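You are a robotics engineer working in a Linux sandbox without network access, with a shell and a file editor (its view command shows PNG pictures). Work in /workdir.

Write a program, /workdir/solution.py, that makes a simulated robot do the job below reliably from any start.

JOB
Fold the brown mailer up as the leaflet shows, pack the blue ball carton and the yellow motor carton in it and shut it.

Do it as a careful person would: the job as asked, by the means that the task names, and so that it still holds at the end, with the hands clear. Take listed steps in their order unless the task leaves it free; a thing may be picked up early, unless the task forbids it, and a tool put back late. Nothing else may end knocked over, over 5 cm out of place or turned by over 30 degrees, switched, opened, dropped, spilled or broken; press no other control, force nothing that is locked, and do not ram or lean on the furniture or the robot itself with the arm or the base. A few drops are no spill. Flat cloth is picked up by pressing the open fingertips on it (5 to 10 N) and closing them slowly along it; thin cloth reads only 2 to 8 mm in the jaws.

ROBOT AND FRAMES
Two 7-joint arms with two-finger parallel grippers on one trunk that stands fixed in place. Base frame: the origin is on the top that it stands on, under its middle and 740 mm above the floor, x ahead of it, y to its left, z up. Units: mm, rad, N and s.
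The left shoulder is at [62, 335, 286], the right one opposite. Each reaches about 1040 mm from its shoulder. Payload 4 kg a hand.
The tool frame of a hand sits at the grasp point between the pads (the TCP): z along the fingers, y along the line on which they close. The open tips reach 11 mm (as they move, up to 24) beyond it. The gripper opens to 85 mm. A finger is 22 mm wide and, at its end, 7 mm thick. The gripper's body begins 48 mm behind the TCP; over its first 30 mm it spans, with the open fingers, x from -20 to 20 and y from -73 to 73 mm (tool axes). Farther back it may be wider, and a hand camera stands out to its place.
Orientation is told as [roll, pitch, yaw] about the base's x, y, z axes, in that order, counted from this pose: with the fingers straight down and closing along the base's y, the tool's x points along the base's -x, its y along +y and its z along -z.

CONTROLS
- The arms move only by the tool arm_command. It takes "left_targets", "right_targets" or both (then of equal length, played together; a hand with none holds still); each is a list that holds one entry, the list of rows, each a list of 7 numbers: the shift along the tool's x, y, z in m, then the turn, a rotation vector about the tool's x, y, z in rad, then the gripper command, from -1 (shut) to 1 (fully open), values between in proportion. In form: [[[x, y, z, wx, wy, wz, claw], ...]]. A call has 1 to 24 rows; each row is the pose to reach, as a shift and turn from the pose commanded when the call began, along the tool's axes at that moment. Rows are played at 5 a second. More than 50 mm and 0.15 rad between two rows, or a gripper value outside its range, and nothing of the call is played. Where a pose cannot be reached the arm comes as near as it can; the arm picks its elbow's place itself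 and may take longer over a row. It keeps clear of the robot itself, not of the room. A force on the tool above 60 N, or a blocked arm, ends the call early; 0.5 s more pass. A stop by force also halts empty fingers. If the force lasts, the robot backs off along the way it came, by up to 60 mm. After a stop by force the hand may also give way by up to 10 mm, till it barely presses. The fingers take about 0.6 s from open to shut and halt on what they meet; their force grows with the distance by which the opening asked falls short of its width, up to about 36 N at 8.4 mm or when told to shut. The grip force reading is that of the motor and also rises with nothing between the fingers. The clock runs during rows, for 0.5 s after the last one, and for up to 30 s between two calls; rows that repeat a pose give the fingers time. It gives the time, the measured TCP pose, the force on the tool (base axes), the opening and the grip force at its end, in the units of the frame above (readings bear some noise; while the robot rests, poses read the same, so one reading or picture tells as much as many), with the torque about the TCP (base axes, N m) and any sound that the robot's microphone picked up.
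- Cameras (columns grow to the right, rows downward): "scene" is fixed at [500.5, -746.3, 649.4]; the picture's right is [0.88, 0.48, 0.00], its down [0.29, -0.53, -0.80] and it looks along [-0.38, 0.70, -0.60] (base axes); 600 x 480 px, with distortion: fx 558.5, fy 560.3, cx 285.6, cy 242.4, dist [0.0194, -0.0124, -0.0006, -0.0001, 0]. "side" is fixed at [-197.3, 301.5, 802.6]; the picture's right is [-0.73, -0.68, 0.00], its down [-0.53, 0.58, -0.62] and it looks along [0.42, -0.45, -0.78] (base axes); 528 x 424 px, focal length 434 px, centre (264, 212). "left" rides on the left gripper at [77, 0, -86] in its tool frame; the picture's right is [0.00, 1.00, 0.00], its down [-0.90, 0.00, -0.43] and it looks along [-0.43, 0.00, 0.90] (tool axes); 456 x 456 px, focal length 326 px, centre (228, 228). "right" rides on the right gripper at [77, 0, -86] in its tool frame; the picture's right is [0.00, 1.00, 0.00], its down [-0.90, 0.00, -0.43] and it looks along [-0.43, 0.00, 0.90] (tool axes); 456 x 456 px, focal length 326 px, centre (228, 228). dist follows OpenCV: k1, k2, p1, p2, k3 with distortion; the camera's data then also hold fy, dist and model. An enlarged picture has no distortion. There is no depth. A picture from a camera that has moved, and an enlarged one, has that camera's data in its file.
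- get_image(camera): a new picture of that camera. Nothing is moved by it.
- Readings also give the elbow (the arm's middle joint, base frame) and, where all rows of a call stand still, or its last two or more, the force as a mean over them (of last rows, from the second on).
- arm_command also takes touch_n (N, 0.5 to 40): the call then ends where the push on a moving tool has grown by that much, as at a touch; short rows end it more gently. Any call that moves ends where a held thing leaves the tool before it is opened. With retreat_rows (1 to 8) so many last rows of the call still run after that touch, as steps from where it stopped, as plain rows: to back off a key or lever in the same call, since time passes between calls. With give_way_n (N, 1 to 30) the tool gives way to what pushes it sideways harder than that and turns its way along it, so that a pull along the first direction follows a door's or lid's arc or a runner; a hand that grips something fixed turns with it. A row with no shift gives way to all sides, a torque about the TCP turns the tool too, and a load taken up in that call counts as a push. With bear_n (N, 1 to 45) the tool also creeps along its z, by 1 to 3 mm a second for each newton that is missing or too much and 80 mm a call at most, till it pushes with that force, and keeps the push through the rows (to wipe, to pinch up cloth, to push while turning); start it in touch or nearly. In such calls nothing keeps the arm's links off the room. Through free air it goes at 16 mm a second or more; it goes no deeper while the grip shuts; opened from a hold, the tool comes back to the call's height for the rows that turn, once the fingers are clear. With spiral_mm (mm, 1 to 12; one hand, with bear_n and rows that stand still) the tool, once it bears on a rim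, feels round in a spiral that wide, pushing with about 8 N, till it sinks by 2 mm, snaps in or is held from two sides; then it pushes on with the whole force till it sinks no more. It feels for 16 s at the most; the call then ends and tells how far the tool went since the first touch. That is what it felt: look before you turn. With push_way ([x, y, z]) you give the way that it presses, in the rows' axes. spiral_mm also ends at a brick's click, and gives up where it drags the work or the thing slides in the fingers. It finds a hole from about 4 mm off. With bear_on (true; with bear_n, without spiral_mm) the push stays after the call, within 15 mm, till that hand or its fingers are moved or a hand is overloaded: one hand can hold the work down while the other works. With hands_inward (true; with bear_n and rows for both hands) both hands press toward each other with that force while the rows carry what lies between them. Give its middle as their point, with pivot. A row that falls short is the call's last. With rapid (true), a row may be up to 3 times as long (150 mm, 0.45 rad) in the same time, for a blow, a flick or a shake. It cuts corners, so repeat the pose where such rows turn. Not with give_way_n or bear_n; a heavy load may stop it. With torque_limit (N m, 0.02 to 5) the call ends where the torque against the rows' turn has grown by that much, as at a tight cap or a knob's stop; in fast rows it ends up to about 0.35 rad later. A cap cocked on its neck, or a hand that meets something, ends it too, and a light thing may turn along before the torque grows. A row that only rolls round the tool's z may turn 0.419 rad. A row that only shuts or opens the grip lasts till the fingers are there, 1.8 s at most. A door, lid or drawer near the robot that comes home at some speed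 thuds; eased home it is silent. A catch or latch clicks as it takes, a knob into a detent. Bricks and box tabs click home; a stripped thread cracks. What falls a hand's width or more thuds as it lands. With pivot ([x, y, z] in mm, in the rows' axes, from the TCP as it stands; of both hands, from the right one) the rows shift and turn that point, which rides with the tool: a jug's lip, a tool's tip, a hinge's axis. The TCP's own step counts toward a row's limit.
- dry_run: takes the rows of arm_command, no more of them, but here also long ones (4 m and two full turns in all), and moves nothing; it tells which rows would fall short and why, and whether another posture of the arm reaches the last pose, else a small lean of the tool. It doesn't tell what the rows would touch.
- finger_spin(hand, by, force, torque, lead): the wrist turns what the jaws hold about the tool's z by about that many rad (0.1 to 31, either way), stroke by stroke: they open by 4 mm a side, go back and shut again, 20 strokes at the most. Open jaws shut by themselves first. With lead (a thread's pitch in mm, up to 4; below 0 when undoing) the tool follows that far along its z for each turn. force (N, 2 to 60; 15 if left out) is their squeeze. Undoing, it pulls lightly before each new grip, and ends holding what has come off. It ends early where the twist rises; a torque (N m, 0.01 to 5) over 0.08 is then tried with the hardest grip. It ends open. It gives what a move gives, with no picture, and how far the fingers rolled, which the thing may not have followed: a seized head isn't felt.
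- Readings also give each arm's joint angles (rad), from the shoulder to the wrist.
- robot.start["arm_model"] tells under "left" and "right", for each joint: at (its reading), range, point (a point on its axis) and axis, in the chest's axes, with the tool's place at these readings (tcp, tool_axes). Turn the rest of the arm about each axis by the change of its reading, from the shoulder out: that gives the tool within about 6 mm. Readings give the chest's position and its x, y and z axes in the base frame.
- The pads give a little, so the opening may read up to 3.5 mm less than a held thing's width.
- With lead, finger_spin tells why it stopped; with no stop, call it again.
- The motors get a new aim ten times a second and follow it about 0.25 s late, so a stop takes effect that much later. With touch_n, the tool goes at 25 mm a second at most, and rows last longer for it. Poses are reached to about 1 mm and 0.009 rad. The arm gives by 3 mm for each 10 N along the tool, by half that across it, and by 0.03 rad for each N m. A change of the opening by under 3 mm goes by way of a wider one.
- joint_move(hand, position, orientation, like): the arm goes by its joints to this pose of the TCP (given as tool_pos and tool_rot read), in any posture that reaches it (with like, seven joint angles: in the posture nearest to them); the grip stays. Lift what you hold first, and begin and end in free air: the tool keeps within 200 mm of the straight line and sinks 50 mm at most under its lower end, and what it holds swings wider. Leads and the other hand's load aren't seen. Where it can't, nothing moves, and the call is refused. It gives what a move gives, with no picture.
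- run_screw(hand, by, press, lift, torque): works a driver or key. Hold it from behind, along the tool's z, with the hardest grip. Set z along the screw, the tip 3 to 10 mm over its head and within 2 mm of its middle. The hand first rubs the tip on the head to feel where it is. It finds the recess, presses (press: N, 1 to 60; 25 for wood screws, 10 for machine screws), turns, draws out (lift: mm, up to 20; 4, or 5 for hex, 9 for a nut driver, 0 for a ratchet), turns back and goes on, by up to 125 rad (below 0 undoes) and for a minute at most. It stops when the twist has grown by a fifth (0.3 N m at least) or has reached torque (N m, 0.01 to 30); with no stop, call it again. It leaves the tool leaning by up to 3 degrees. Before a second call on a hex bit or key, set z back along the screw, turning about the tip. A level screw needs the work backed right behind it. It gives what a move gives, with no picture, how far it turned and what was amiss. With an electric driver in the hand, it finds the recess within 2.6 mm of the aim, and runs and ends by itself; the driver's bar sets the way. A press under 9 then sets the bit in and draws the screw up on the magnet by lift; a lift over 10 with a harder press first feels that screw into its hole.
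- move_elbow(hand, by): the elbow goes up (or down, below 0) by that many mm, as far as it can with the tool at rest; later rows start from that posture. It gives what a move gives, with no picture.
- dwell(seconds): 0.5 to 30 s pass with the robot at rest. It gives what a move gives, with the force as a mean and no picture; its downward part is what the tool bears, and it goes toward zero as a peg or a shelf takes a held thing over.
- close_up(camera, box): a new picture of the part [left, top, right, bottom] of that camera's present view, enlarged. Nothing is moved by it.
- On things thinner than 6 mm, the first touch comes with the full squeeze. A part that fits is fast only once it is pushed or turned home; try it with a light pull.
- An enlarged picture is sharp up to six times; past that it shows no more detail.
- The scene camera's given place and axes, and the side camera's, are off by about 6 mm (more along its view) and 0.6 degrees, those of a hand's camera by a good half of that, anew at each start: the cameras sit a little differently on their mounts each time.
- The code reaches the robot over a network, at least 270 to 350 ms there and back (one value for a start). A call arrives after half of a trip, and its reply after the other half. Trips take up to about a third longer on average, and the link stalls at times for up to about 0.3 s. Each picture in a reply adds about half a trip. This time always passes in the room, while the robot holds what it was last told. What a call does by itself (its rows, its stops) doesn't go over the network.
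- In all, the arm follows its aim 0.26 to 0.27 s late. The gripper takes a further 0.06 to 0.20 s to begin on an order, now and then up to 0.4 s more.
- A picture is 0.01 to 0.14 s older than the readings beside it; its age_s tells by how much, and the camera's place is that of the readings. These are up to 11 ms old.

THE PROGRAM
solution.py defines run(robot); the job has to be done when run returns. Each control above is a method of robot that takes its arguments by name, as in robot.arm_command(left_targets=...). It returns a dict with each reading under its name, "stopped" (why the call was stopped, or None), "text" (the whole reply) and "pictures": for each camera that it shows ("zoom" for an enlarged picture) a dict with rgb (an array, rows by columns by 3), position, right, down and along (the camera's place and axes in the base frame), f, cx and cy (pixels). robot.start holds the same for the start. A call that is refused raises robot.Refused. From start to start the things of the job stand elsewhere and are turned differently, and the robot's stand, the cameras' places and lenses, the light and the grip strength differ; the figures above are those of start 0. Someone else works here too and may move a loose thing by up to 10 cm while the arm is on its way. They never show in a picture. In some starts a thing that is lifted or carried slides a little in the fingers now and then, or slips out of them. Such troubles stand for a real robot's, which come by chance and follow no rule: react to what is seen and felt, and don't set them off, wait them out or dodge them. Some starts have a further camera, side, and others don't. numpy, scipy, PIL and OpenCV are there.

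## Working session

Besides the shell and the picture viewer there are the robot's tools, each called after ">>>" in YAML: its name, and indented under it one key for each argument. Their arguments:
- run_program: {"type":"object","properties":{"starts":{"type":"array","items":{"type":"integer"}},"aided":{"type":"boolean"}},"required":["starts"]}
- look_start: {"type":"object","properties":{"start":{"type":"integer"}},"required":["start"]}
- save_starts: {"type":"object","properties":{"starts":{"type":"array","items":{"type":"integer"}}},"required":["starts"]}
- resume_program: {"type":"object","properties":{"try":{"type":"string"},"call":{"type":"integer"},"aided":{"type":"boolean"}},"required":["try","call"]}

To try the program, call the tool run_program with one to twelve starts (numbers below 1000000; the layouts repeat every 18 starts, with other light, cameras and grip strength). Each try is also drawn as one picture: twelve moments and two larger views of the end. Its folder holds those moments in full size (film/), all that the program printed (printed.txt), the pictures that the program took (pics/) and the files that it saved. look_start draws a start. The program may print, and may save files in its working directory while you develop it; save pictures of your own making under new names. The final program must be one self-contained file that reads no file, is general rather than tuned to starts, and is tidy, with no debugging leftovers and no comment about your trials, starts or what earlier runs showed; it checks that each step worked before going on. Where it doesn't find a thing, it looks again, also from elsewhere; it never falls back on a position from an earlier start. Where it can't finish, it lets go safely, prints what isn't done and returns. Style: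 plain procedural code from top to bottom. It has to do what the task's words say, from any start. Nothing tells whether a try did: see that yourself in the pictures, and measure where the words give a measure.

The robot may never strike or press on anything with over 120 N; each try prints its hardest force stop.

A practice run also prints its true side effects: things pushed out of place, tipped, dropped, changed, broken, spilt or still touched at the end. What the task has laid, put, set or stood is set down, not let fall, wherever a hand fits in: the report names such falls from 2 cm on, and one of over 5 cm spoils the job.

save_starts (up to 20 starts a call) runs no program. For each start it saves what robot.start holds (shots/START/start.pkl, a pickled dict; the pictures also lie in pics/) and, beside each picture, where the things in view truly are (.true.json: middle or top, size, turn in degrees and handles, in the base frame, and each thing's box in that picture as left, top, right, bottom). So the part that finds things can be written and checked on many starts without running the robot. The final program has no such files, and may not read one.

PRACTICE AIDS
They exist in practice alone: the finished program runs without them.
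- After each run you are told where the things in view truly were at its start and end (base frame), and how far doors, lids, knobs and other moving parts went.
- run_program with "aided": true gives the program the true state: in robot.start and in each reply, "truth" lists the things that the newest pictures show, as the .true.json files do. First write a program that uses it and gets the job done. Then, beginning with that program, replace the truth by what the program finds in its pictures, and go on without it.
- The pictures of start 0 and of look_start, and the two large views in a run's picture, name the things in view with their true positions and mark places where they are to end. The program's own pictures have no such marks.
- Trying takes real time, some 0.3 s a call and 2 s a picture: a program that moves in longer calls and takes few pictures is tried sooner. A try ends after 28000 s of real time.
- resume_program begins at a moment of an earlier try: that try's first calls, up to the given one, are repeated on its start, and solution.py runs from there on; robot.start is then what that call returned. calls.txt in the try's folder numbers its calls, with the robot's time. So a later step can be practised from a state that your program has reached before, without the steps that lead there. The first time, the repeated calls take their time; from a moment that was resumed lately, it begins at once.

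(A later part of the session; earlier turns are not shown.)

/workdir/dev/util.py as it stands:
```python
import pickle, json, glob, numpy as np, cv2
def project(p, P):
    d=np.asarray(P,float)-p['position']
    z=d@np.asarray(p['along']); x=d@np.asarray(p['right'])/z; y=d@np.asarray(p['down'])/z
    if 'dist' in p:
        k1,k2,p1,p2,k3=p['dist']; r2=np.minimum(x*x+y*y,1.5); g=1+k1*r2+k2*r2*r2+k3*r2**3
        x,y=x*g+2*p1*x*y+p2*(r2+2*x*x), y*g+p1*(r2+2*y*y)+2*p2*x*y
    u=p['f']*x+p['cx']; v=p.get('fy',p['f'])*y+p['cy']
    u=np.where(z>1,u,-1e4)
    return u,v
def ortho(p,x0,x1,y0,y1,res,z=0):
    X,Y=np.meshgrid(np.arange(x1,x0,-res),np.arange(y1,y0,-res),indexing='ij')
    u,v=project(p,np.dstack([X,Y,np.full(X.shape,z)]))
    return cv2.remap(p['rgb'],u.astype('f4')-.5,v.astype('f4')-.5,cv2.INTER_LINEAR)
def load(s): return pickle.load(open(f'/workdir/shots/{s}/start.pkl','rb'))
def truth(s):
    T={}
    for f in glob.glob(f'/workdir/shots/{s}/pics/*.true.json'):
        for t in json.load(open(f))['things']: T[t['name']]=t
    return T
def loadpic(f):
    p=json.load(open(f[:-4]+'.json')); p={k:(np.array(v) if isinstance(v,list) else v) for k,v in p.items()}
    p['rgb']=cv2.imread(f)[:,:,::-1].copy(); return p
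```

View /tmp/s1054.png

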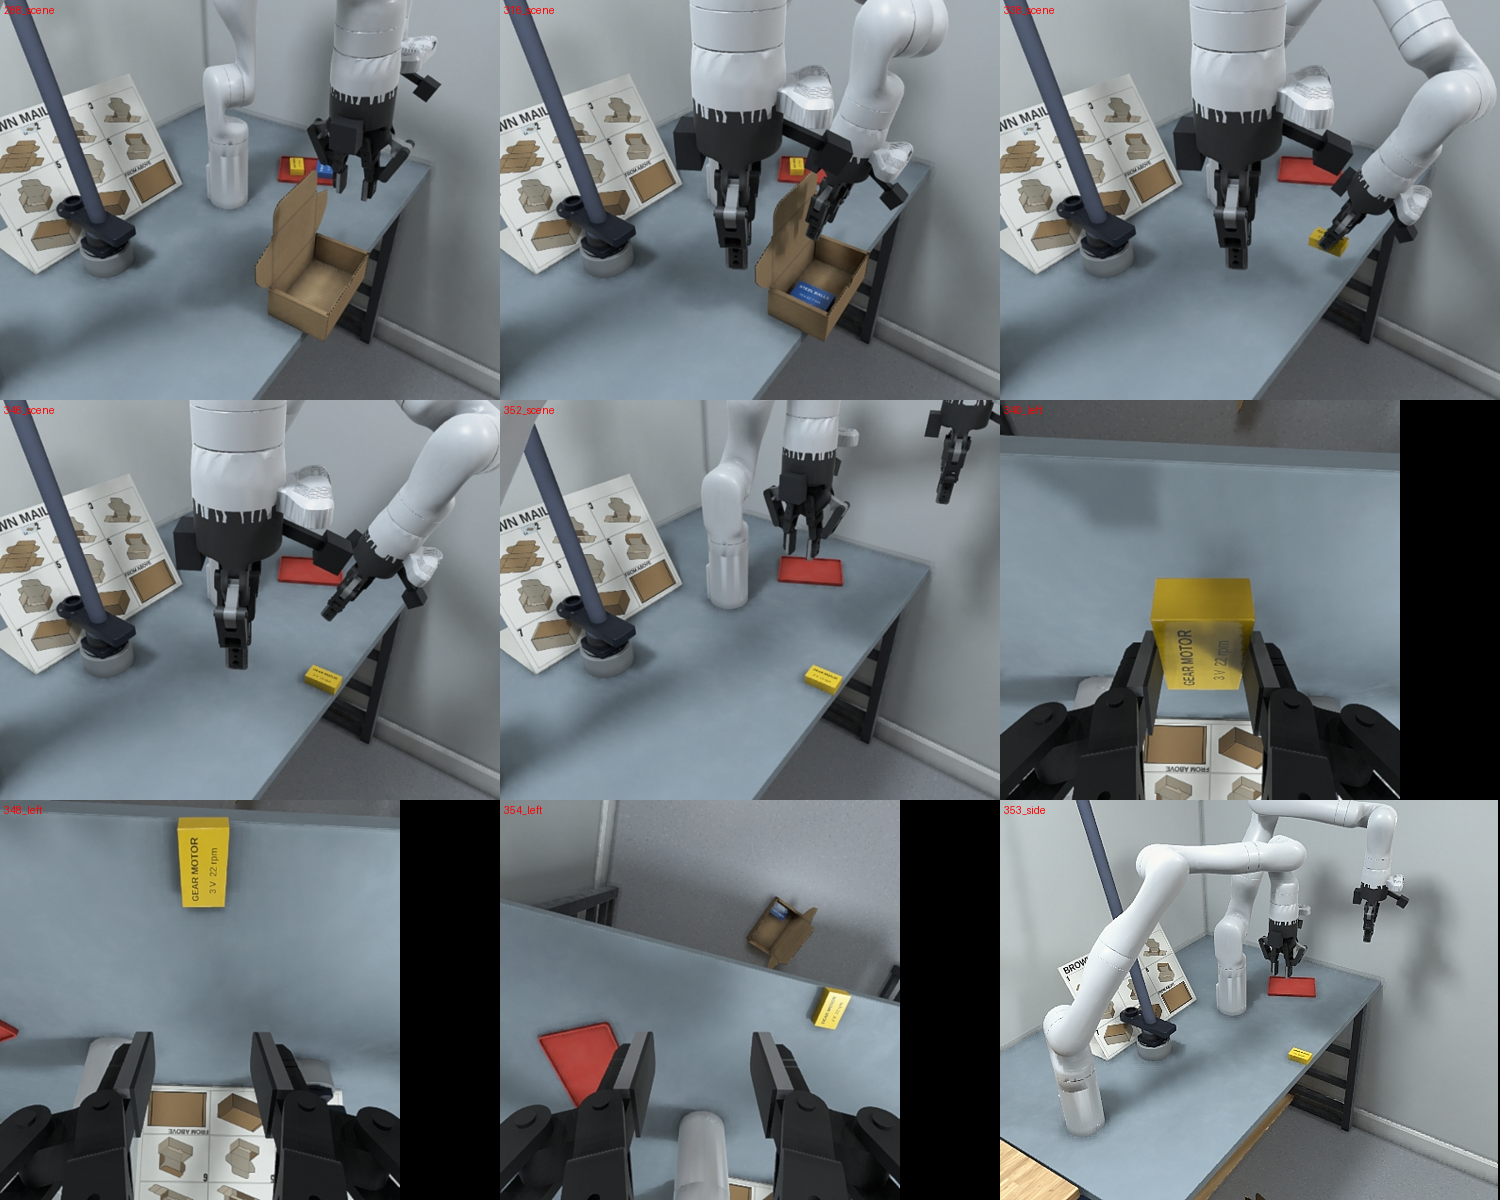

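View /workdir/runs/070_start1054/film/09_678s.png

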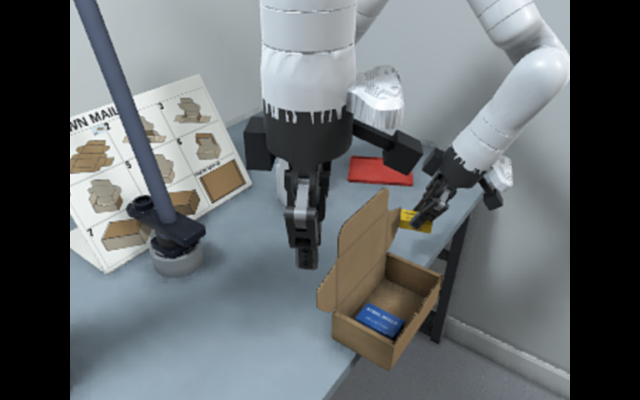

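```bash
cd /workdir; cat src/d3_look.py; cat src/d2_fit.py
```

```text
# ---------------------------------------------------------------- looking

def regions(mask, size):
    """The connected parts of a mask that are at least size cells wide, as masks over its flattened cells."""
    kernel = cv2.getStructuringElement(cv2.MORPH_ELLIPSE, (size, size))
    count, labels = cv2.connectedComponents(cv2.morphologyEx(mask.astype(np.uint8), cv2.MORPH_OPEN, kernel))
    return [labels.ravel() == label for label in range(1, count)]


def straight_side(cells, turns):
    """The one of these bearings towards which a patch of cells has its longest straight side."""
    out = cells @ heading(turns).T
    return turns[np.argmax((out > np.quantile(out, 0.999, axis=0) - 30).sum(0))]


def easel_block(cells, front):
    """The leaflet's stand, from the cells that it covers or hides. It faces the bench's front, more or less."""
    way = heading(straight_side(cells, front + np.arange(-35, 35.1, 1)))
    foot, along = np.quantile(cells @ way, 0.999) + 8, np.cross(Z, way)
    edge = cells[cells @ way > foot - 45] @ along
    spare = max(EASEL[0] - np.ptp(edge), 10)
    return (np.array([cos(26) * way + sin(26) * Z, -way, along, -along]),
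            vec(cos(26) * foot, EASEL[1] + 15 - foot, edge.max() + spare, spare - edge.min()), EASEL[2])


def colour_votes(views, cells, ring):
    """For each cell, how many of one camera's views show it at all, and as bare bench, as wood and as the tray.

    The bench's colour is taken from the ring of cells round the blank."""
    sight = 1100 if views[0].name in HANDS else 1700
    in_view = np.array([seen(view, cells) & (length(cells - view.eye) < sight) for view in views])
    visible = in_view & np.array([read(view.rgb, pixels(view, cells)).max(-1) < BURNT for view in views])
    tints = np.array([read(cv2.blur(view.tint, (5, 5)), pixels(view, cells)) for view in views])
    beside = tints[visible & ring]
    if len(beside) < max(100, 0.6 * np.sum(in_view & ring)):
        return np.zeros((4, len(cells)))
    tints -= np.median(beside[beside.sum(-1) < np.median(beside.sum(-1)) + 0.02], 0)
    kinds = True, (np.abs(tints) < vec(0.03, 0.04)).all(-1), tints.sum(-1) > 0.4, coloured(tints, 'tray')
    return np.array([(visible & kind).sum(0) for kind in kinds])


def map_bench(views):
    """Finds the bench's edges, the walls and what else stands on the bench, by the colour round the blank.

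    If the bench comes out too large, it does without one camera after the other."""
    shape = (181, 221)
    cells = grid(np.linspace(-800, 1000, shape[0]), np.linspace(-1100, 1100, shape[1]), [0])
    blank = covered(vec(*S.place[:2], 5000), cells, posed('mailer', S.place, {}))
    away = 10 * cv2.distanceTransform((~blank).reshape(shape).astype(np.uint8), cv2.DIST_L2, 5).ravel()
    votes = {name: colour_votes([view for view in views if view.name == name], cells, (away > 15) & (away < 80))
             for name in S.mounts}
    for share, left_out in product((0.3, 0.6), (None, *votes)):
        shown, bare, wooden, red = sum(votes[name] for name in votes if name != left_out)
        bare = (bare > share * shown) & ~blank
        top = cells[max(regions((bare | (away < 15)).reshape(shape), 5), key=np.sum) & bare]
        front = straight_side(top, S.place[2] - 90 + np.arange(-55, 55.1, 0.5))
        ways = heading(front + vec(0, 90, 180, 270))
        offsets = np.quantile(top @ ways.T, 0.999, axis=0) + 3
        if (offsets[:2] + offsets[2:] < BENCH + 50).all():
            break
    else:
        raise Failed("the bench's edges were not found")
    offsets[2] = max(offsets[2], BENCH[0] - 10 - offsets[0])
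    S.edges = list(zip(ways, offsets))
    S.walls, S.blocks, stand = S.edges[1:], {}, np.zeros((0, 3))
    wood = cells[(wooden > 0.5 * shown) & (edge_distance(cells, S.edges[::2]) > 0)]
    beyond = [np.sum(np.abs(edge_distance(wood, [edge]) + 110) < 90) for edge in S.edges[1::2]]
    if max(beyond) >= 20:
        way, offset = S.walls.pop(2 * np.argmax(beyond))
        S.blocks['things on the next table'] = -way[None], vec(-offset - 172), 12.0
    taken = (shown > 0) & ~bare & (away > 15) & (edge_distance(cells, S.edges) > 10)
    for k, part in enumerate(sorted(regions(taken.reshape(shape), 9), key=np.sum, reverse=True)):
        if np.mean(red[part] > 0.5 * shown[part]) > 0.25:
            S.blocks[k] = make_block(cells[part], 25)
        elif len(stand) and cKDTree(stand).query(cells[part])[0].min() > 150:
            S.blocks[k] = make_block(cells[part], EASEL[2])
        else:
            stand = np.vstack([stand, cells[part]])
            S.blocks['leaflet'] = easel_block(stand, front)


def fixed_views():
    return [take_view(name) for name in S.mounts if name not in HANDS]


def survey():
    """Finds the flat blank, measures the cameras' seats against it and maps the bench."""
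    views = fixed_views() + [take_view(hand) for hand in HANDS]
    found = search(views, 'mailer')
    if found and found.share > 0.2:
        S.place = found.place
    first = min(HANDS, key=lambda hand: length(S.aim[hand][0][:2] - S.place[:2]))
    home = above(S.aim[first])
    views = pan(first) + fixed_views()
    swing_to(first, home, 0.0)
    views += pan(OTHER[first]) + fixed_views()
    found = search([view for view in views if view.name in HANDS], 'mailer')
    if found:
        found = fit(views, 'mailer', found.place, {}, {}, (25, 18, 12, 8, 5, 4, 3), tuple(S.mounts))
    if not found or found.share < 0.45:
        raise Failed('the flat blank was not found')
    S.place, S.folds = found.place, dict(FLAT)
    map_bench(views)
    S.cartons = {name: found.place for name in CARTONS for found in [search(views, name)] if found}


def views_of(points):
    """Pictures of the fixed cameras and of the hands' cameras that have some of these points in view."""
    return fixed_views() + [take_view(hand) for hand in HANDS if share_seen(hand, measured(hand), points) > 0.15]


def fold_leeway():
    """How far each fold that can move may have moved since it was last seen."""
    leeway = {name: 6.0 for name in ('front', 'back', 'lid', 'flap')}
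    for s in (1, -1):
        leeway['wing', s] = 6.0
        if s not in S.locked:
            leeway.update({('front ear', s): 6.0, ('back ear', s): 6.0, ('outer', s): 3.0, ('inner', s): 3.0})
    return {name: slack if abs(S.folds[name]) > 5 else 1.5 for name, slack in leeway.items()}


def positions(name):
    """The ways in which a fold may stand. A side wall's three folds go together."""
    if name[0] != 'outer':
        return [{name: angle} for angle in range(0, 121, 10)]
    return [dict(zip((name, ('top', name[1]), ('inner', name[1])), angles))
            for angles in ((0, 0, 0), (20, 0, 0), (40, 0, 0), (45, 25, 35), (50, 40, 60), (70, 50, 70), (90, 85, 95))]


def match_mailer(views, unsure):
    """Fits the mailer to the pictures: where it was, else round about. The unsure folds may stand at any angle."""
    found = fit(views, 'mailer', S.place, S.folds, fold_leeway(), (10, 6, 4))
    if found.share < 0.85:
        wider = fit(views, 'mailer', S.place, S.folds, fold_leeway(), (30, 20, 14, 10, 6, 4))
        if wider.share > found.share + 0.05:
            found = wider
    if found.share < 0.6:
        around = S.place + grid(range(-132, 133, 12), range(-132, 133, 12), range(-42, 43, 6))
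        ranked = rank(views, 'mailer', around, S.folds, 9)
        other = best_fit(views, 'mailer', ranked, S.folds, fold_leeway(), (14, 9, 6, 4))
        if other.share > found.share + 0.15:
            found = other

    def merit(change):
        good, count = agreement(views, 'mailer', found.place, {**found.folds, **change})
        return 1.15 * good - count

    for name in unsure:
        change = max(positions(name), key=merit)
        if merit(change) > merit({}) + 8:
            leeway = {**fold_leeway(), name: 10.0}
            found = fit(views, 'mailer', found.place, {**found.folds, **change}, leeway, (8, 5, 4))
    return found


def look(unsure=(), quick=False):
    """Finds how the mailer lies now. Unless quick, a free hand goes to look too in case of doubt or surprise."""
    views = views_of(spots(mailer_points(S.folds), S.place))
    for tries in range(3):
        found = match_mailer(views, unsure)
        surprise = found.share < 0.7 or any(abs(found.folds[name] - S.folds[name]) > 20 for name in unsure)
        if found.share > (0.5 if quick else 0.6):
            if found.doubt < 1.5 or apart(found.place, S.place) > 3 * found.doubt:
                S.place = found.place
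            if quick or tries == 2 or (found.doubt < 1.5 and not surprise):
                S.folds = found.folds
                return
        if quick or tries == 2:
            break
        views = views + go_and_see(spots(mailer_points(S.folds), S.place), views)
    if not quick:
        raise Failed('the mailer was not found, or does not look as it should')


def folded(name):
    return S.folds[name] > (50 if name == 'front' else 60)


def confirm(expected, tolerance=25):
    """Checks in pictures that these folds stand about as expected."""
    S.folds.update(expected)
    look(list(expected))
    if any(S.folds[name] < angle - tolerance for name, angle in expected.items()):
        raise Failed('a fold has sprung back')


def find_carton(name):
    """The place of a carton, seen by a hand's camera from nearby."""
    views = []
    for tries in range(4):
        guess = S.cartons.get(name, S.place)
        points = spots(grid((-40, 0, 40), (-30, 30), [20]), guess)
        if tries == 0:
            views = views_of(points)
        elif tries < 3 or name in S.cartons:
            views += go_and_see(points, views)
        found = search(views, name)
        if found and found.share > 0.35:
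            S.cartons[name] = found.place
            near = [view for view in views if view.name in HANDS and length(view.eye - points.mean(0)) < 560]
            found = fit(near, name, found.place, {}, {}, (8, 5, 4)) if near else None
            if found and found.share > 0.45 and found.doubt < 5:
                S.cartons[name] = found.place
                return found.place
    raise Failed(f'the {name} carton was not found')


# ---------------------------------------------------------------- matching shapes to pictures

def make_solid(outline, height):
    """The bounding planes of an upright prism, and points along its edges with the edges' directions."""
    corners = np.array([(u, v, 0.0) for u, v in outline])
    sides = np.roll(corners, -1, 0) - corners
    normals = unit(np.cross(sides, Z))
    normals *= np.sign(dot(normals, corners - corners.mean(0)))[:, None]
    points, ways = [], []
    for corner, side in zip(corners, sides):
        count = int(round(length(side) / 10))
        for k, z in product(range(count), (0, height)):
            points.append(corner + side * (k + 0.5) / count + z * Z)
            ways.append(unit(side))
    return SimpleNamespace(normals=np.vstack([normals, Z, -Z]), offsets=np.r_[dot(normals, corners), height, 0],
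                           points=np.array(points), ways=np.array(ways))


def block_solid(long, wide, high):
    return {'whole': make_solid(rectangle(-long / 2, long / 2, -wide / 2, wide / 2), high)}


SHAPES = {'mailer': {name: make_solid(panel[3], CARD) for name, panel in PANELS.items()},
          **{name: block_solid(*size) for name, size in CARTONS.items()}}


def posed(kind, place, folds):
    """A thing's solids, each with its turn and shift in the base frame."""
    origin, M = frames(place)
    parts = panel_frames(folds) if kind == 'mailer' else {'whole': (np.eye(3), CARD * Z)}
    return [(SHAPES[kind][name], M @ R, origin + M @ t) for name, (R, t) in parts.items()]


def edge_points(solids):
    return np.vstack([solid.points @ R.T + t for solid, R, t in solids])


def covered(eye, points, solids, depth=np.inf):
    """Which rays from the eye through the points meet a solid, within depth times the point's distance."""
    met = np.zeros(len(points), bool)
    for solid, R, t in solids:
        normals = solid.normals @ R.T
        rate = normals @ (points - eye).T + 1e-9
        crossing = (solid.offsets + normals @ (t - eye))[:, None] / rate
        met |= np.where(rate < 0, crossing, 0).max(0) < np.where(rate > 0, crossing, depth).min(0).clip(None, depth)
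    return met


def silhouette(eye, solids):
    """The numbers of the edge points that lie on a thing's outline as seen from the eye, and their outward ways."""
    points = edge_points(solids)
    across = unit(np.cross(points - eye, np.vstack([solid.ways @ R.T for solid, R, _ in solids])))
    numbers, outward = np.tile(np.arange(len(points)), 2), np.vstack([across, -across])
    for offset in (0.2, 3.5, 7, -4):
        keep = covered(eye, points[numbers] + offset * outward, solids) == (offset < 0)
        numbers, outward = numbers[keep], outward[keep]
    return numbers, outward


def outline_in(view, kind, solids):
    """The same for the part of the outline that a picture shows, with the points themselves."""
    numbers, outward = silhouette(view.eye, solids)
    points = edge_points(solids)[numbers]
    keep = seen(view, points + 4 * outward) & seen(view, points - 4 * outward)
    if kind != 'mailer':
        keep &= ~covered(view.eye, points + 2 * outward + Z, posed('mailer', S.place, S.folds), 0.99)
    return numbers[keep], outward[keep], points[keep]


def agreement(views, kind, place, folds):
    """How many points of a thing's outline the pictures bear out, and how many they show in all.

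    Those that are seen against wood beyond the bench, which has the card's colour, do not count."""
    solids, good, count = posed(kind, place, folds), 0, 0
    for view in views:
        _, outward, points = outline_in(view, kind, solids)
        gap = np.maximum(3.5, 2.5 * length(points - view.eye) / view.focal[0])[:, None] * outward
        inside, outside = (coloured(read(view.tint, pixels(view, points + s * gap)), kind) for s in (-1, 1))
        behind = points + (points - view.eye) * points[:, 2:] / np.maximum(view.eye[2] - points[:, 2:], 1)
        unclear = inside & outside & (edge_distance(behind, S.edges) < 0)
        good, count = good + np.sum(inside & ~outside), count + np.sum(~unclear)
    return good, count


def rank(views, kind, places, folds, slack):
    """These places for a thing, sorted by how well its outline, give or take slack, suits the pictures."""
    score, middle = np.zeros(len(places)), places.mean(0)
    origin, M = frames(middle)
    solids = posed(kind, np.zeros(3), folds)
    for view in views:
        numbers, outward = silhouette(M.T @ (view.eye - origin) if any(folds.values()) else 2000 * Z, solids)
        pick = np.linspace(0, len(numbers) - 1, 60).astype(int)
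        points, outward = edge_points(solids)[numbers[pick]], outward[pick]
        mask = np.pad(coloured(view.tint, kind)[1:-1, 1:-1], 1).astype(np.int8)
        for part in np.array_split(np.arange(len(places)), 1 + len(places) // 4000):
            inside, outside = (pixels(view, spots(points + s * slack * outward, places[part])) for s in (-1, 1))
            score[part] += ((read(mask, inside) - read(mask, outside)) * framed(view, outside)).sum(-1)
    return places[np.argsort(-score)]


def find_edges(view, kind, solids, reach):
    """Looks across each point of the outline, reach mm either way, for the step in colour.

    Returns the points' numbers, the pixels of the steps and the vectors that turn a miss in pixels into mm."""
    numbers, outward, points = outline_in(view, kind, solids)
    if not len(numbers):
        return numbers, np.zeros((0, 2)), np.zeros((0, 2))
    at = pixels(view, points)
    across = pixels(view, points + outward) - at
    along = unit(pixels(view, points + np.cross(outward, unit(points - view.eye))) - at)
    across -= along * dot(across, along)[:, None]
    span = np.maximum(reach * length(across), 2.5)
    offsets = np.arange(-int(span.max()) - 4, int(span.max()) + 4.1, 0.5)
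    line = (at[:, None] + offsets[:, None] * unit(across)[:, None]).astype(np.float32)
    tint = cv2.remap(view.tint, line, None, cv2.INTER_LINEAR, borderMode=cv2.BORDER_REPLICATE)
    level = strength(tint, kind)
    step = cv2.filter2D(level, -1, np.float32([[1, 2, 2, 2, 1, 0, -1, -2, -2, -2, -1]]) / 8)
    valid = coloured(np.roll(tint, 5, 1), kind) & ~coloured(np.roll(tint, -5, 1), kind)
    merit = np.where(valid & (np.abs(offsets) <= span[:, None]), step * (1 - 0.3 * np.abs(offsets) / span[:, None]), 0)
    best = merit.argmax(1)
    weights = np.maximum(step, 1e-6) ** 3 * (np.abs(offsets - offsets[best][:, None]) <= 2)
    found = at + (weights @ offsets / weights.sum(1))[:, None] * unit(across)
    keep = merit.max(1) > 0.08
    return numbers[keep], found[keep], (across / dot(across, across)[:, None])[keep]


def fit(views, kind, place, folds, leeway, reaches, cameras=()):
    """Adjusts a thing's place, the folds named in leeway and the mounts of these cameras to the pictures."""
    def unpack(x):
        mounts = dict(zip(cameras, x[3 + len(leeway):].reshape(-1, len(MOUNT_LEEWAY))))
        return x[:3], {**folds, **dict(zip(leeway, x[3:]))}, {**S.mounts, **mounts}

    def misses(x):
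        at, angles, mounts = unpack(x)
        points = edge_points(posed(kind, at, angles))
        return np.concatenate([dot(pixels(view, points[numbers], mounts[view.name]) - found, scale)
                               for view, (numbers, found, scale) in zip(views, edges)])

    x = np.concatenate([place, [folds.get(name, 0.0) for name in leeway]] + [S.mounts[name] for name in cameras])
    prior = np.r_[x[:3 + len(leeway)], np.zeros(len(MOUNT_LEEWAY) * len(cameras))]
    stiffness = np.concatenate([[20, 20, 8], list(leeway.values())] + [MOUNT_LEEWAY] * len(cameras)) ** -2.0
    for reach in reaches:
        solids = posed(kind, *unpack(x)[:2])
        edges = [find_edges(view, kind, solids, reach) for view in views]
        trust = np.concatenate([np.full(len(edge[0]), 0.5 if view.name in HANDS else 0.05)
                                for view, edge in zip(views, edges)])
        miss, change = misses(x), np.zeros(len(x))
        slopes = np.column_stack([misses(x + 0.05 * unit_step) - miss for unit_step in np.eye(len(x))]) / 0.05
        for scale in np.geomspace(reach, max(1.0, reach / 5), 8):
            weights = trust / (1 + ((miss + slopes @ change) / scale) ** 2) ** 2
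            normal = slopes.T @ (weights[:, None] * slopes) + np.diag(stiffness)
            change = -np.linalg.solve(normal, slopes.T @ (weights * miss) + stiffness * (x - prior))
        x = x + change
        place, folds, S.mounts = unpack(x)
    good, count = agreement(views, kind, place, folds)
    doubt = length(np.sqrt(np.diag(np.linalg.inv(normal)))[:3] * vec(1, 1, 2))
    return SimpleNamespace(place=place, folds=folds, good=good, count=count, share=good / (count + 5), doubt=doubt)


def best_fit(views, kind, ranked, folds, leeway, reaches):
    """Fits a thing from the first few distinct places of a ranking and keeps the best result."""
    results = []
    while len(ranked) and len(results) < 4:
        results.append(fit(views, kind, ranked[0], folds, leeway, reaches))
        ranked = ranked[apart(ranked, ranked[0]) > 45]
    return max(results, key=lambda result: 1.5 * result.good - 0.5 * result.count, default=None)


def cells_of(views, kind, spacing, height):
    """The points of a level grid at which most pictures show the colour of a thing."""
    cells = grid(range(-600, 901, spacing), range(-900, 901, spacing), [height])
    votes = np.zeros(len(cells))
    for view in views:
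        at = pixels(view, cells)
        votes += framed(view, at) * coloured(read(view.tint, at), kind)
    return cells[votes >= max(1, votes.max() / 2)]


def search(views, kind):
    """Looks for the flat blank or a carton anywhere on the bench."""
    spacing, height, slack = (24, 3, 18) if kind == 'mailer' else (8, 14, 7)
    turns = range(-180, 180, 8) if kind == 'mailer' else range(0, 180, 15)
    cells = cells_of(views, kind, spacing, height)
    if not len(cells):
        return None
    places = np.vstack([cells * vec(1, 1, 0) + turn * Z for turn in turns])
    return best_fit(views, kind, rank(views, kind, places, {}, slack), {}, {}, (1.5 * slack, slack, 6, 4))
```

```bash
cd /workdir; cat dev/t3.py; cat dev/aid.py; cat /tmp/sheet.py; nproc; python3 /tmp/sheet.py /tmp/sheetA.png runs/070_start10{50,51,52,53,55,56};  python3 /tmp/sheet.py /tmp/sheetB.png runs/070_start10{57,58,59,60,61}
```

```text
"""Offline dry run of the planning: true places stand in for vision."""
import sys,time,os; sys.path.insert(0,'/workdir/dev')
import fake
os.makedirs('/tmp/t3_'+sys.argv[1],exist_ok=True); os.chdir('/tmp/t3_'+sys.argv[1]); exec(open('/workdir/solution.py').read())
import util
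def survey():
    S.place=true_place(); S.folds=dict(FLAT); ty=vec(*_T['blue ball carton']['centre'])
    for h in HANDS: pan(h)
    front={4:-45,6:-45,13:-45,11:180,15:180}.get(LAYOUT,0)
    off={0:362,1:380,2:363,3:375,4:330,5:365,6:373,7:355,8:360,9:320,10:405,11:130,12:360,13:350,14:365,15:130,16:420,17:410}[LAYOUT]
    w=heading(front+vec(0,90,180,270)); o=ty@w[1]+260
    S.edges=list(zip(w,[off,o,800-off,1260-o])); S.walls=S.edges[1:3]
    S.cartons={k:vec(*_T[n]['centre'][:2],_T[n]['yaw']) for k,n in _CN.items()}
    S.blocks={0:make_block(spots(grid((-65,65),(-85,85),[0]),(S.cartons['blue']+S.cartons['yellow'])/2),25)}
    if LAYOUT==11: S.blocks[1]=make_block(np.array([(290,150,0),(400,-265,0),(660,-330,0),(660,190,0)],float),270)
    elif LAYOUT==15: S.blocks[1]=make_block(np.array([(345,90,0),(345,-340,0),(660,-400,0),(660,150,0)],float),270)
    else: S.blocks[1]=make_block(spots(grid((-210,210),(0,250),[0]),vec(*(S.place[:2]+(off-S.place[:2]@w[0,:2]-450)*w[0,:2]),front+90)),270)
    maps=pickle.load(open('/workdir/dev/maps.pkl','rb'))
    if LAYOUT in maps: S.edges,S.walls,S.blocks=maps[LAYOUT]
def look(unsure=(),quick=False): pass
def find_carton(name): return S.cartons[name]
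def fit(views,kind,place,*a): return SimpleNamespace(share=1,place=place)
def check_carton(*a): pass
def bear_down(hand,pose,force): touch_card(hand,pose)
import os
JOB=JOB[:int(os.environ.get("NJ",99))]
_press=press
def press(hand,force,*a,**k): _press(hand,force,*a,**k); S.clicks+=2*(force==20)
def views_of(p): return []
def match_mailer(v,u): return SimpleNamespace(folds=S.folds)
_sd=set_down
def set_down(name,pick,place,most): S.carrier,S.lifted,S.cartons[name]=None,None,place; rise(pick.hand)
_arr=arrange
def arrange(ways):
    a=S.place; p=_arr(ways); print(f'[{p.margin:.0f}'+(f' @{S.place[0]:.0f},{S.place[1]:.0f},{wrap(S.place[2]):.0f}' if a is not S.place else '')+']',end=''); return p
def report(tag): print(tag[:7],end=' ')
JOB=(('s',survey),)+JOB[1:]
for LAYOUT in map(int,sys.argv[1:]):
    _T.clear(); _N[1]=time.time(); print(LAYOUT,end=' '); f=fake.Fake(LAYOUT,globals()); run(f); print('   ',round(f.t),round(time.time()-_N[1]))


# ================================================================ development overlay
import pickle, time, sys, traceback
np.set_printoptions(suppress=True, precision=1, linewidth=220)
_log = open('log.txt', 'w'); _T = {}; _N = [0, time.time(), 0]; _call = call
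def log(*a): print(*a, file=_log, flush=True)
_NAMES = {'front wall': 'front', 'back wall': 'back', 'lid': 'lid', 'tuck flap': 'flap'}
for _w, _s in (('right', 1), ('left', -1)):
    for _a, _b in (('front ear',) * 2, ('back ear',) * 2, ('outer wall', 'outer'), ('wall top', 'top'), ('inner wall', 'inner'), ('lid wing', 'wing')):
        _NAMES[f'{_w} {_a}'] = (_b, _s)
def _note(r):
    for t in r.get('truth') or []: _T[t['name'].replace('brown mailer ', '')] = t
def _short(k): return k if isinstance(k, str) else '+-'[k[1] < 0] + ''.join(w[0] for w in k[0].split())
def true_folds(): return {k: _T[n]['now'] for n, k in _NAMES.items() if n in _T}
def true_place():
    t = _T.get('brown mailer'); return None if t is None else vec(*t['centre'][:2], t['yaw'])
def state():
    if 'brown mailer' not in _T: return ''
    t = _T['brown mailer']
    return ' '.join(f'{_short(k)}={a:.0f}' for k, a in true_folds().items() if abs(a) >= 2) + f' @{t["centre"][0]:.0f},{t["centre"][1]:.0f},{t["yaw"]:.0f}' + (f' tilt{t["tilt"]}' if t['tilt'] else '')
def call(control, **kw):
    try: r = _call(control, **kw)
    except S.robot.Refused as e:
        _N[0] += 1; log(f'#{_N[0]} REFUSED {control} {kw.get("hand")} {str(e)[:300]}'); raise
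    _N[0] += 1; _note(r)
    h = kw.get('hand') or ('left' if 'left_targets' in kw else 'right' if 'right_targets' in kw else None)
    who = [f.name for f in traceback.extract_stack()[-7:-1] if f.name not in ('glide', 'work', '<module>', 'run', 'persist', '_persist')]
    line = f'#{_N[0]} {time.time()-_N[1]:.0f}/{S.readings["time_s"]:.0f} {control[:5]} {">".join(who[-3:])}'
    if h and hasattr(S, 'place'):
        p, R, _ = unplaced(measured(h)); M = frames(S.place)[1]
        line += f' {h[0]} tip{(p + R[:, 2] * tip_length(width(h))).round().astype(int)} F{M.T @ S.readings[h + "_contact_force"]} w{width(h)} q{np.array(S.readings[h + "_joint angles"])}'
    o = getattr(S, 'holder', None)
    if o and o != h and not getattr(S, 'grip', None):
        p, R, _ = unplaced(measured(o)); M = frames(S.place)[1]
        line += f' HOLD {o[0]} {(p + R[:, 2] * tip_length(width(o)))} F{M.T @ S.readings[o + "_contact_force"]} w{width(o)} q{np.array(S.readings[o + "_joint angles"]).round(2).tolist()}'
    extra = [l[:260] for l in r['text'].split('\n') if l and not l.startswith(('left_', 'right_', 'time_s', 'chest', 'left joints', 'right joints', 'stopped in', 'hardest press', 'stops so far'))]
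    if control not in ('get_image', 'close_up'): log(line, state(), (r.get('stopped') or '')[:90], extra or '')
    return r
def keep(tag, views, **more):
    _N[2] += 1
    views = [{**vars(v), 'rgb': cv2.imencode('.png', v.rgb)[1]} for v in views]
    views = [{k: x for k, x in v.items() if k in ('name', 'rgb', 'eye', 'R', 'focal', 'centre', 'dist', 'balls')} for v in views]
    pickle.dump(dict(tag=tag, views=views, truth=dict(_T), true_folds=true_folds(), true_place=true_place(), n=_N[0],
                     readings={k: v for k, v in S.readings.items() if k not in ('pictures', 'truth', 'text')},
                     S={k: v for k, v in vars(S).items() if k not in ('robot', 'readings', 'views', 'room')}, **more), open(f'look{_N[2]:03}.pkl', 'wb'))
_choose = choose
def choose(ways, places, effort):
    t = time.time(); plans = p = _choose(ways, places, effort)
    log(f'  choose {len(places)} {time.time()-t:.1f}s', p.place, 'side', p.side, f'margin {p.margin:.0f} score {p.score:.0f}', p.hand, p.key, {k: float(v) for k, v in p.swivel.items()})
    return plans
_detours = detours
def detours(hand, goal):
    r = _detours(hand, goal)
    if r[0]: log('  detour', hand, vec(*S.readings[hand + '_joint angles']), r[0][0][2], goal, r[0][0][0].round())
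    return r
def report(tag): print(f'#{_N[0]} t{S.readings["time_s"]:.0f} {tag}', end='; '); log('==', tag, f'rt={time.time()-_N[1]:.0f}', state())
_begin, _persist, _match, _look, _map, _find, _search, _back_off = begin, persist, match_mailer, look, map_bench, find_carton, search, back_off
CHEAT = False
def begin(robot): _note(robot.start); _begin(robot)
def persist(step, *a):
    try: _persist(step, *a)
    except Failed: raise
    except Exception:
        log(traceback.format_exc()); raise
    report(step.__name__)
    pickle.dump({k: v for k, v in vars(S).items() if k not in ('robot', 'readings')}, open(f'state{_N[0]:03}.pkl', 'wb'))
def back_off():
    log('!! back_off', repr(sys.exc_info()[1])); _back_off()
def _errors(place, folds):
    tf = true_folds(); bad = {_short(k): f'{folds.get(k, 0):.0f}/{a:.0f}' for k, a in tf.items() if abs(folds.get(k, 0) - a) > 6}
    return wrap(place - true_place()), bad
def match_mailer(views, unsure):
    t = time.time(); keep(traceback.extract_stack()[-4].name, views, unsure=list(unsure)); r = _match(views, unsure)
    log(f'  look{_N[2]:03} {[v.name[:2] for v in views]} {r.good}/{r.count} doubt {r.doubt:.1f} {time.time()-t:.1f}s', *(_errors(r.place, r.folds) if _T else ()))
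    return r
def look(unsure=(), quick=False):
    try: _look(unsure, quick)
    except Failed:
        if not (_T and CHEAT): raise
        log('  MISS failed'); print('MISS', end='; '); S.place = true_place(); S.folds.update(true_folds())
    if _T:
        e, _ = _errors(S.place, S.folds); tf = true_folds()
        if apart(e, 0 * e) > 7 or any(abs(S.folds.get(k, 0) - tf.get(k, 0)) > 20 for k in unsure if k in tf):
            log('  MISS', e); print('MISS', end='; ')
            if CHEAT: S.place = true_place(); S.folds.update(tf)
def map_bench(views):
    keep('survey', views); _map(views)
    log('  room', [(round(float(bearing(w))), round(float(o))) for w, o in S.edges], len(S.walls), [(b[2], b[1][-4:].round()) for b in S.blocks.values()], _errors(S.place, {}) if _T else S.place)
    log('  mounts', {k: v.round(1).tolist() for k, v in S.mounts.items()})
_CN = {'blue': 'blue ball carton', 'yellow': 'yellow motor carton'}
def search(views, kind):
    r = _search(views, kind)
    if kind in _CN and len(views) < 12: keep('carton', views, kind=kind)
    t = _T.get(_CN.get(kind, 'brown mailer'))
    log(f'  search {kind} look{_N[2]:03}', len(views), r and f'{r.place} {r.good}/{r.count} doubt {r.doubt:.1f}', t and (t['centre'], t['yaw'], t['tilt']))
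    return r
import sys,glob
from PIL import Image, ImageDraw
runs=sys.argv[2:]
W,H=400,320
im=Image.new('RGB',(W*4,H*((len(runs)+1)//2)))
for i,r in enumerate(runs):
    fs=sorted(glob.glob(r+'/film/*.png'))
    for j,f in enumerate((fs[9],fs[11])):
        p=Image.open(f).convert('RGB').resize((W,H))
        ImageDraw.Draw(p).text((4,4),r.split('start')[-1]+' '+f.split('/')[-1],fill=(255,255,0))
        im.paste(p,((i%2*2+j)*W,i//2*H))
im.save(sys.argv[1])
2
```

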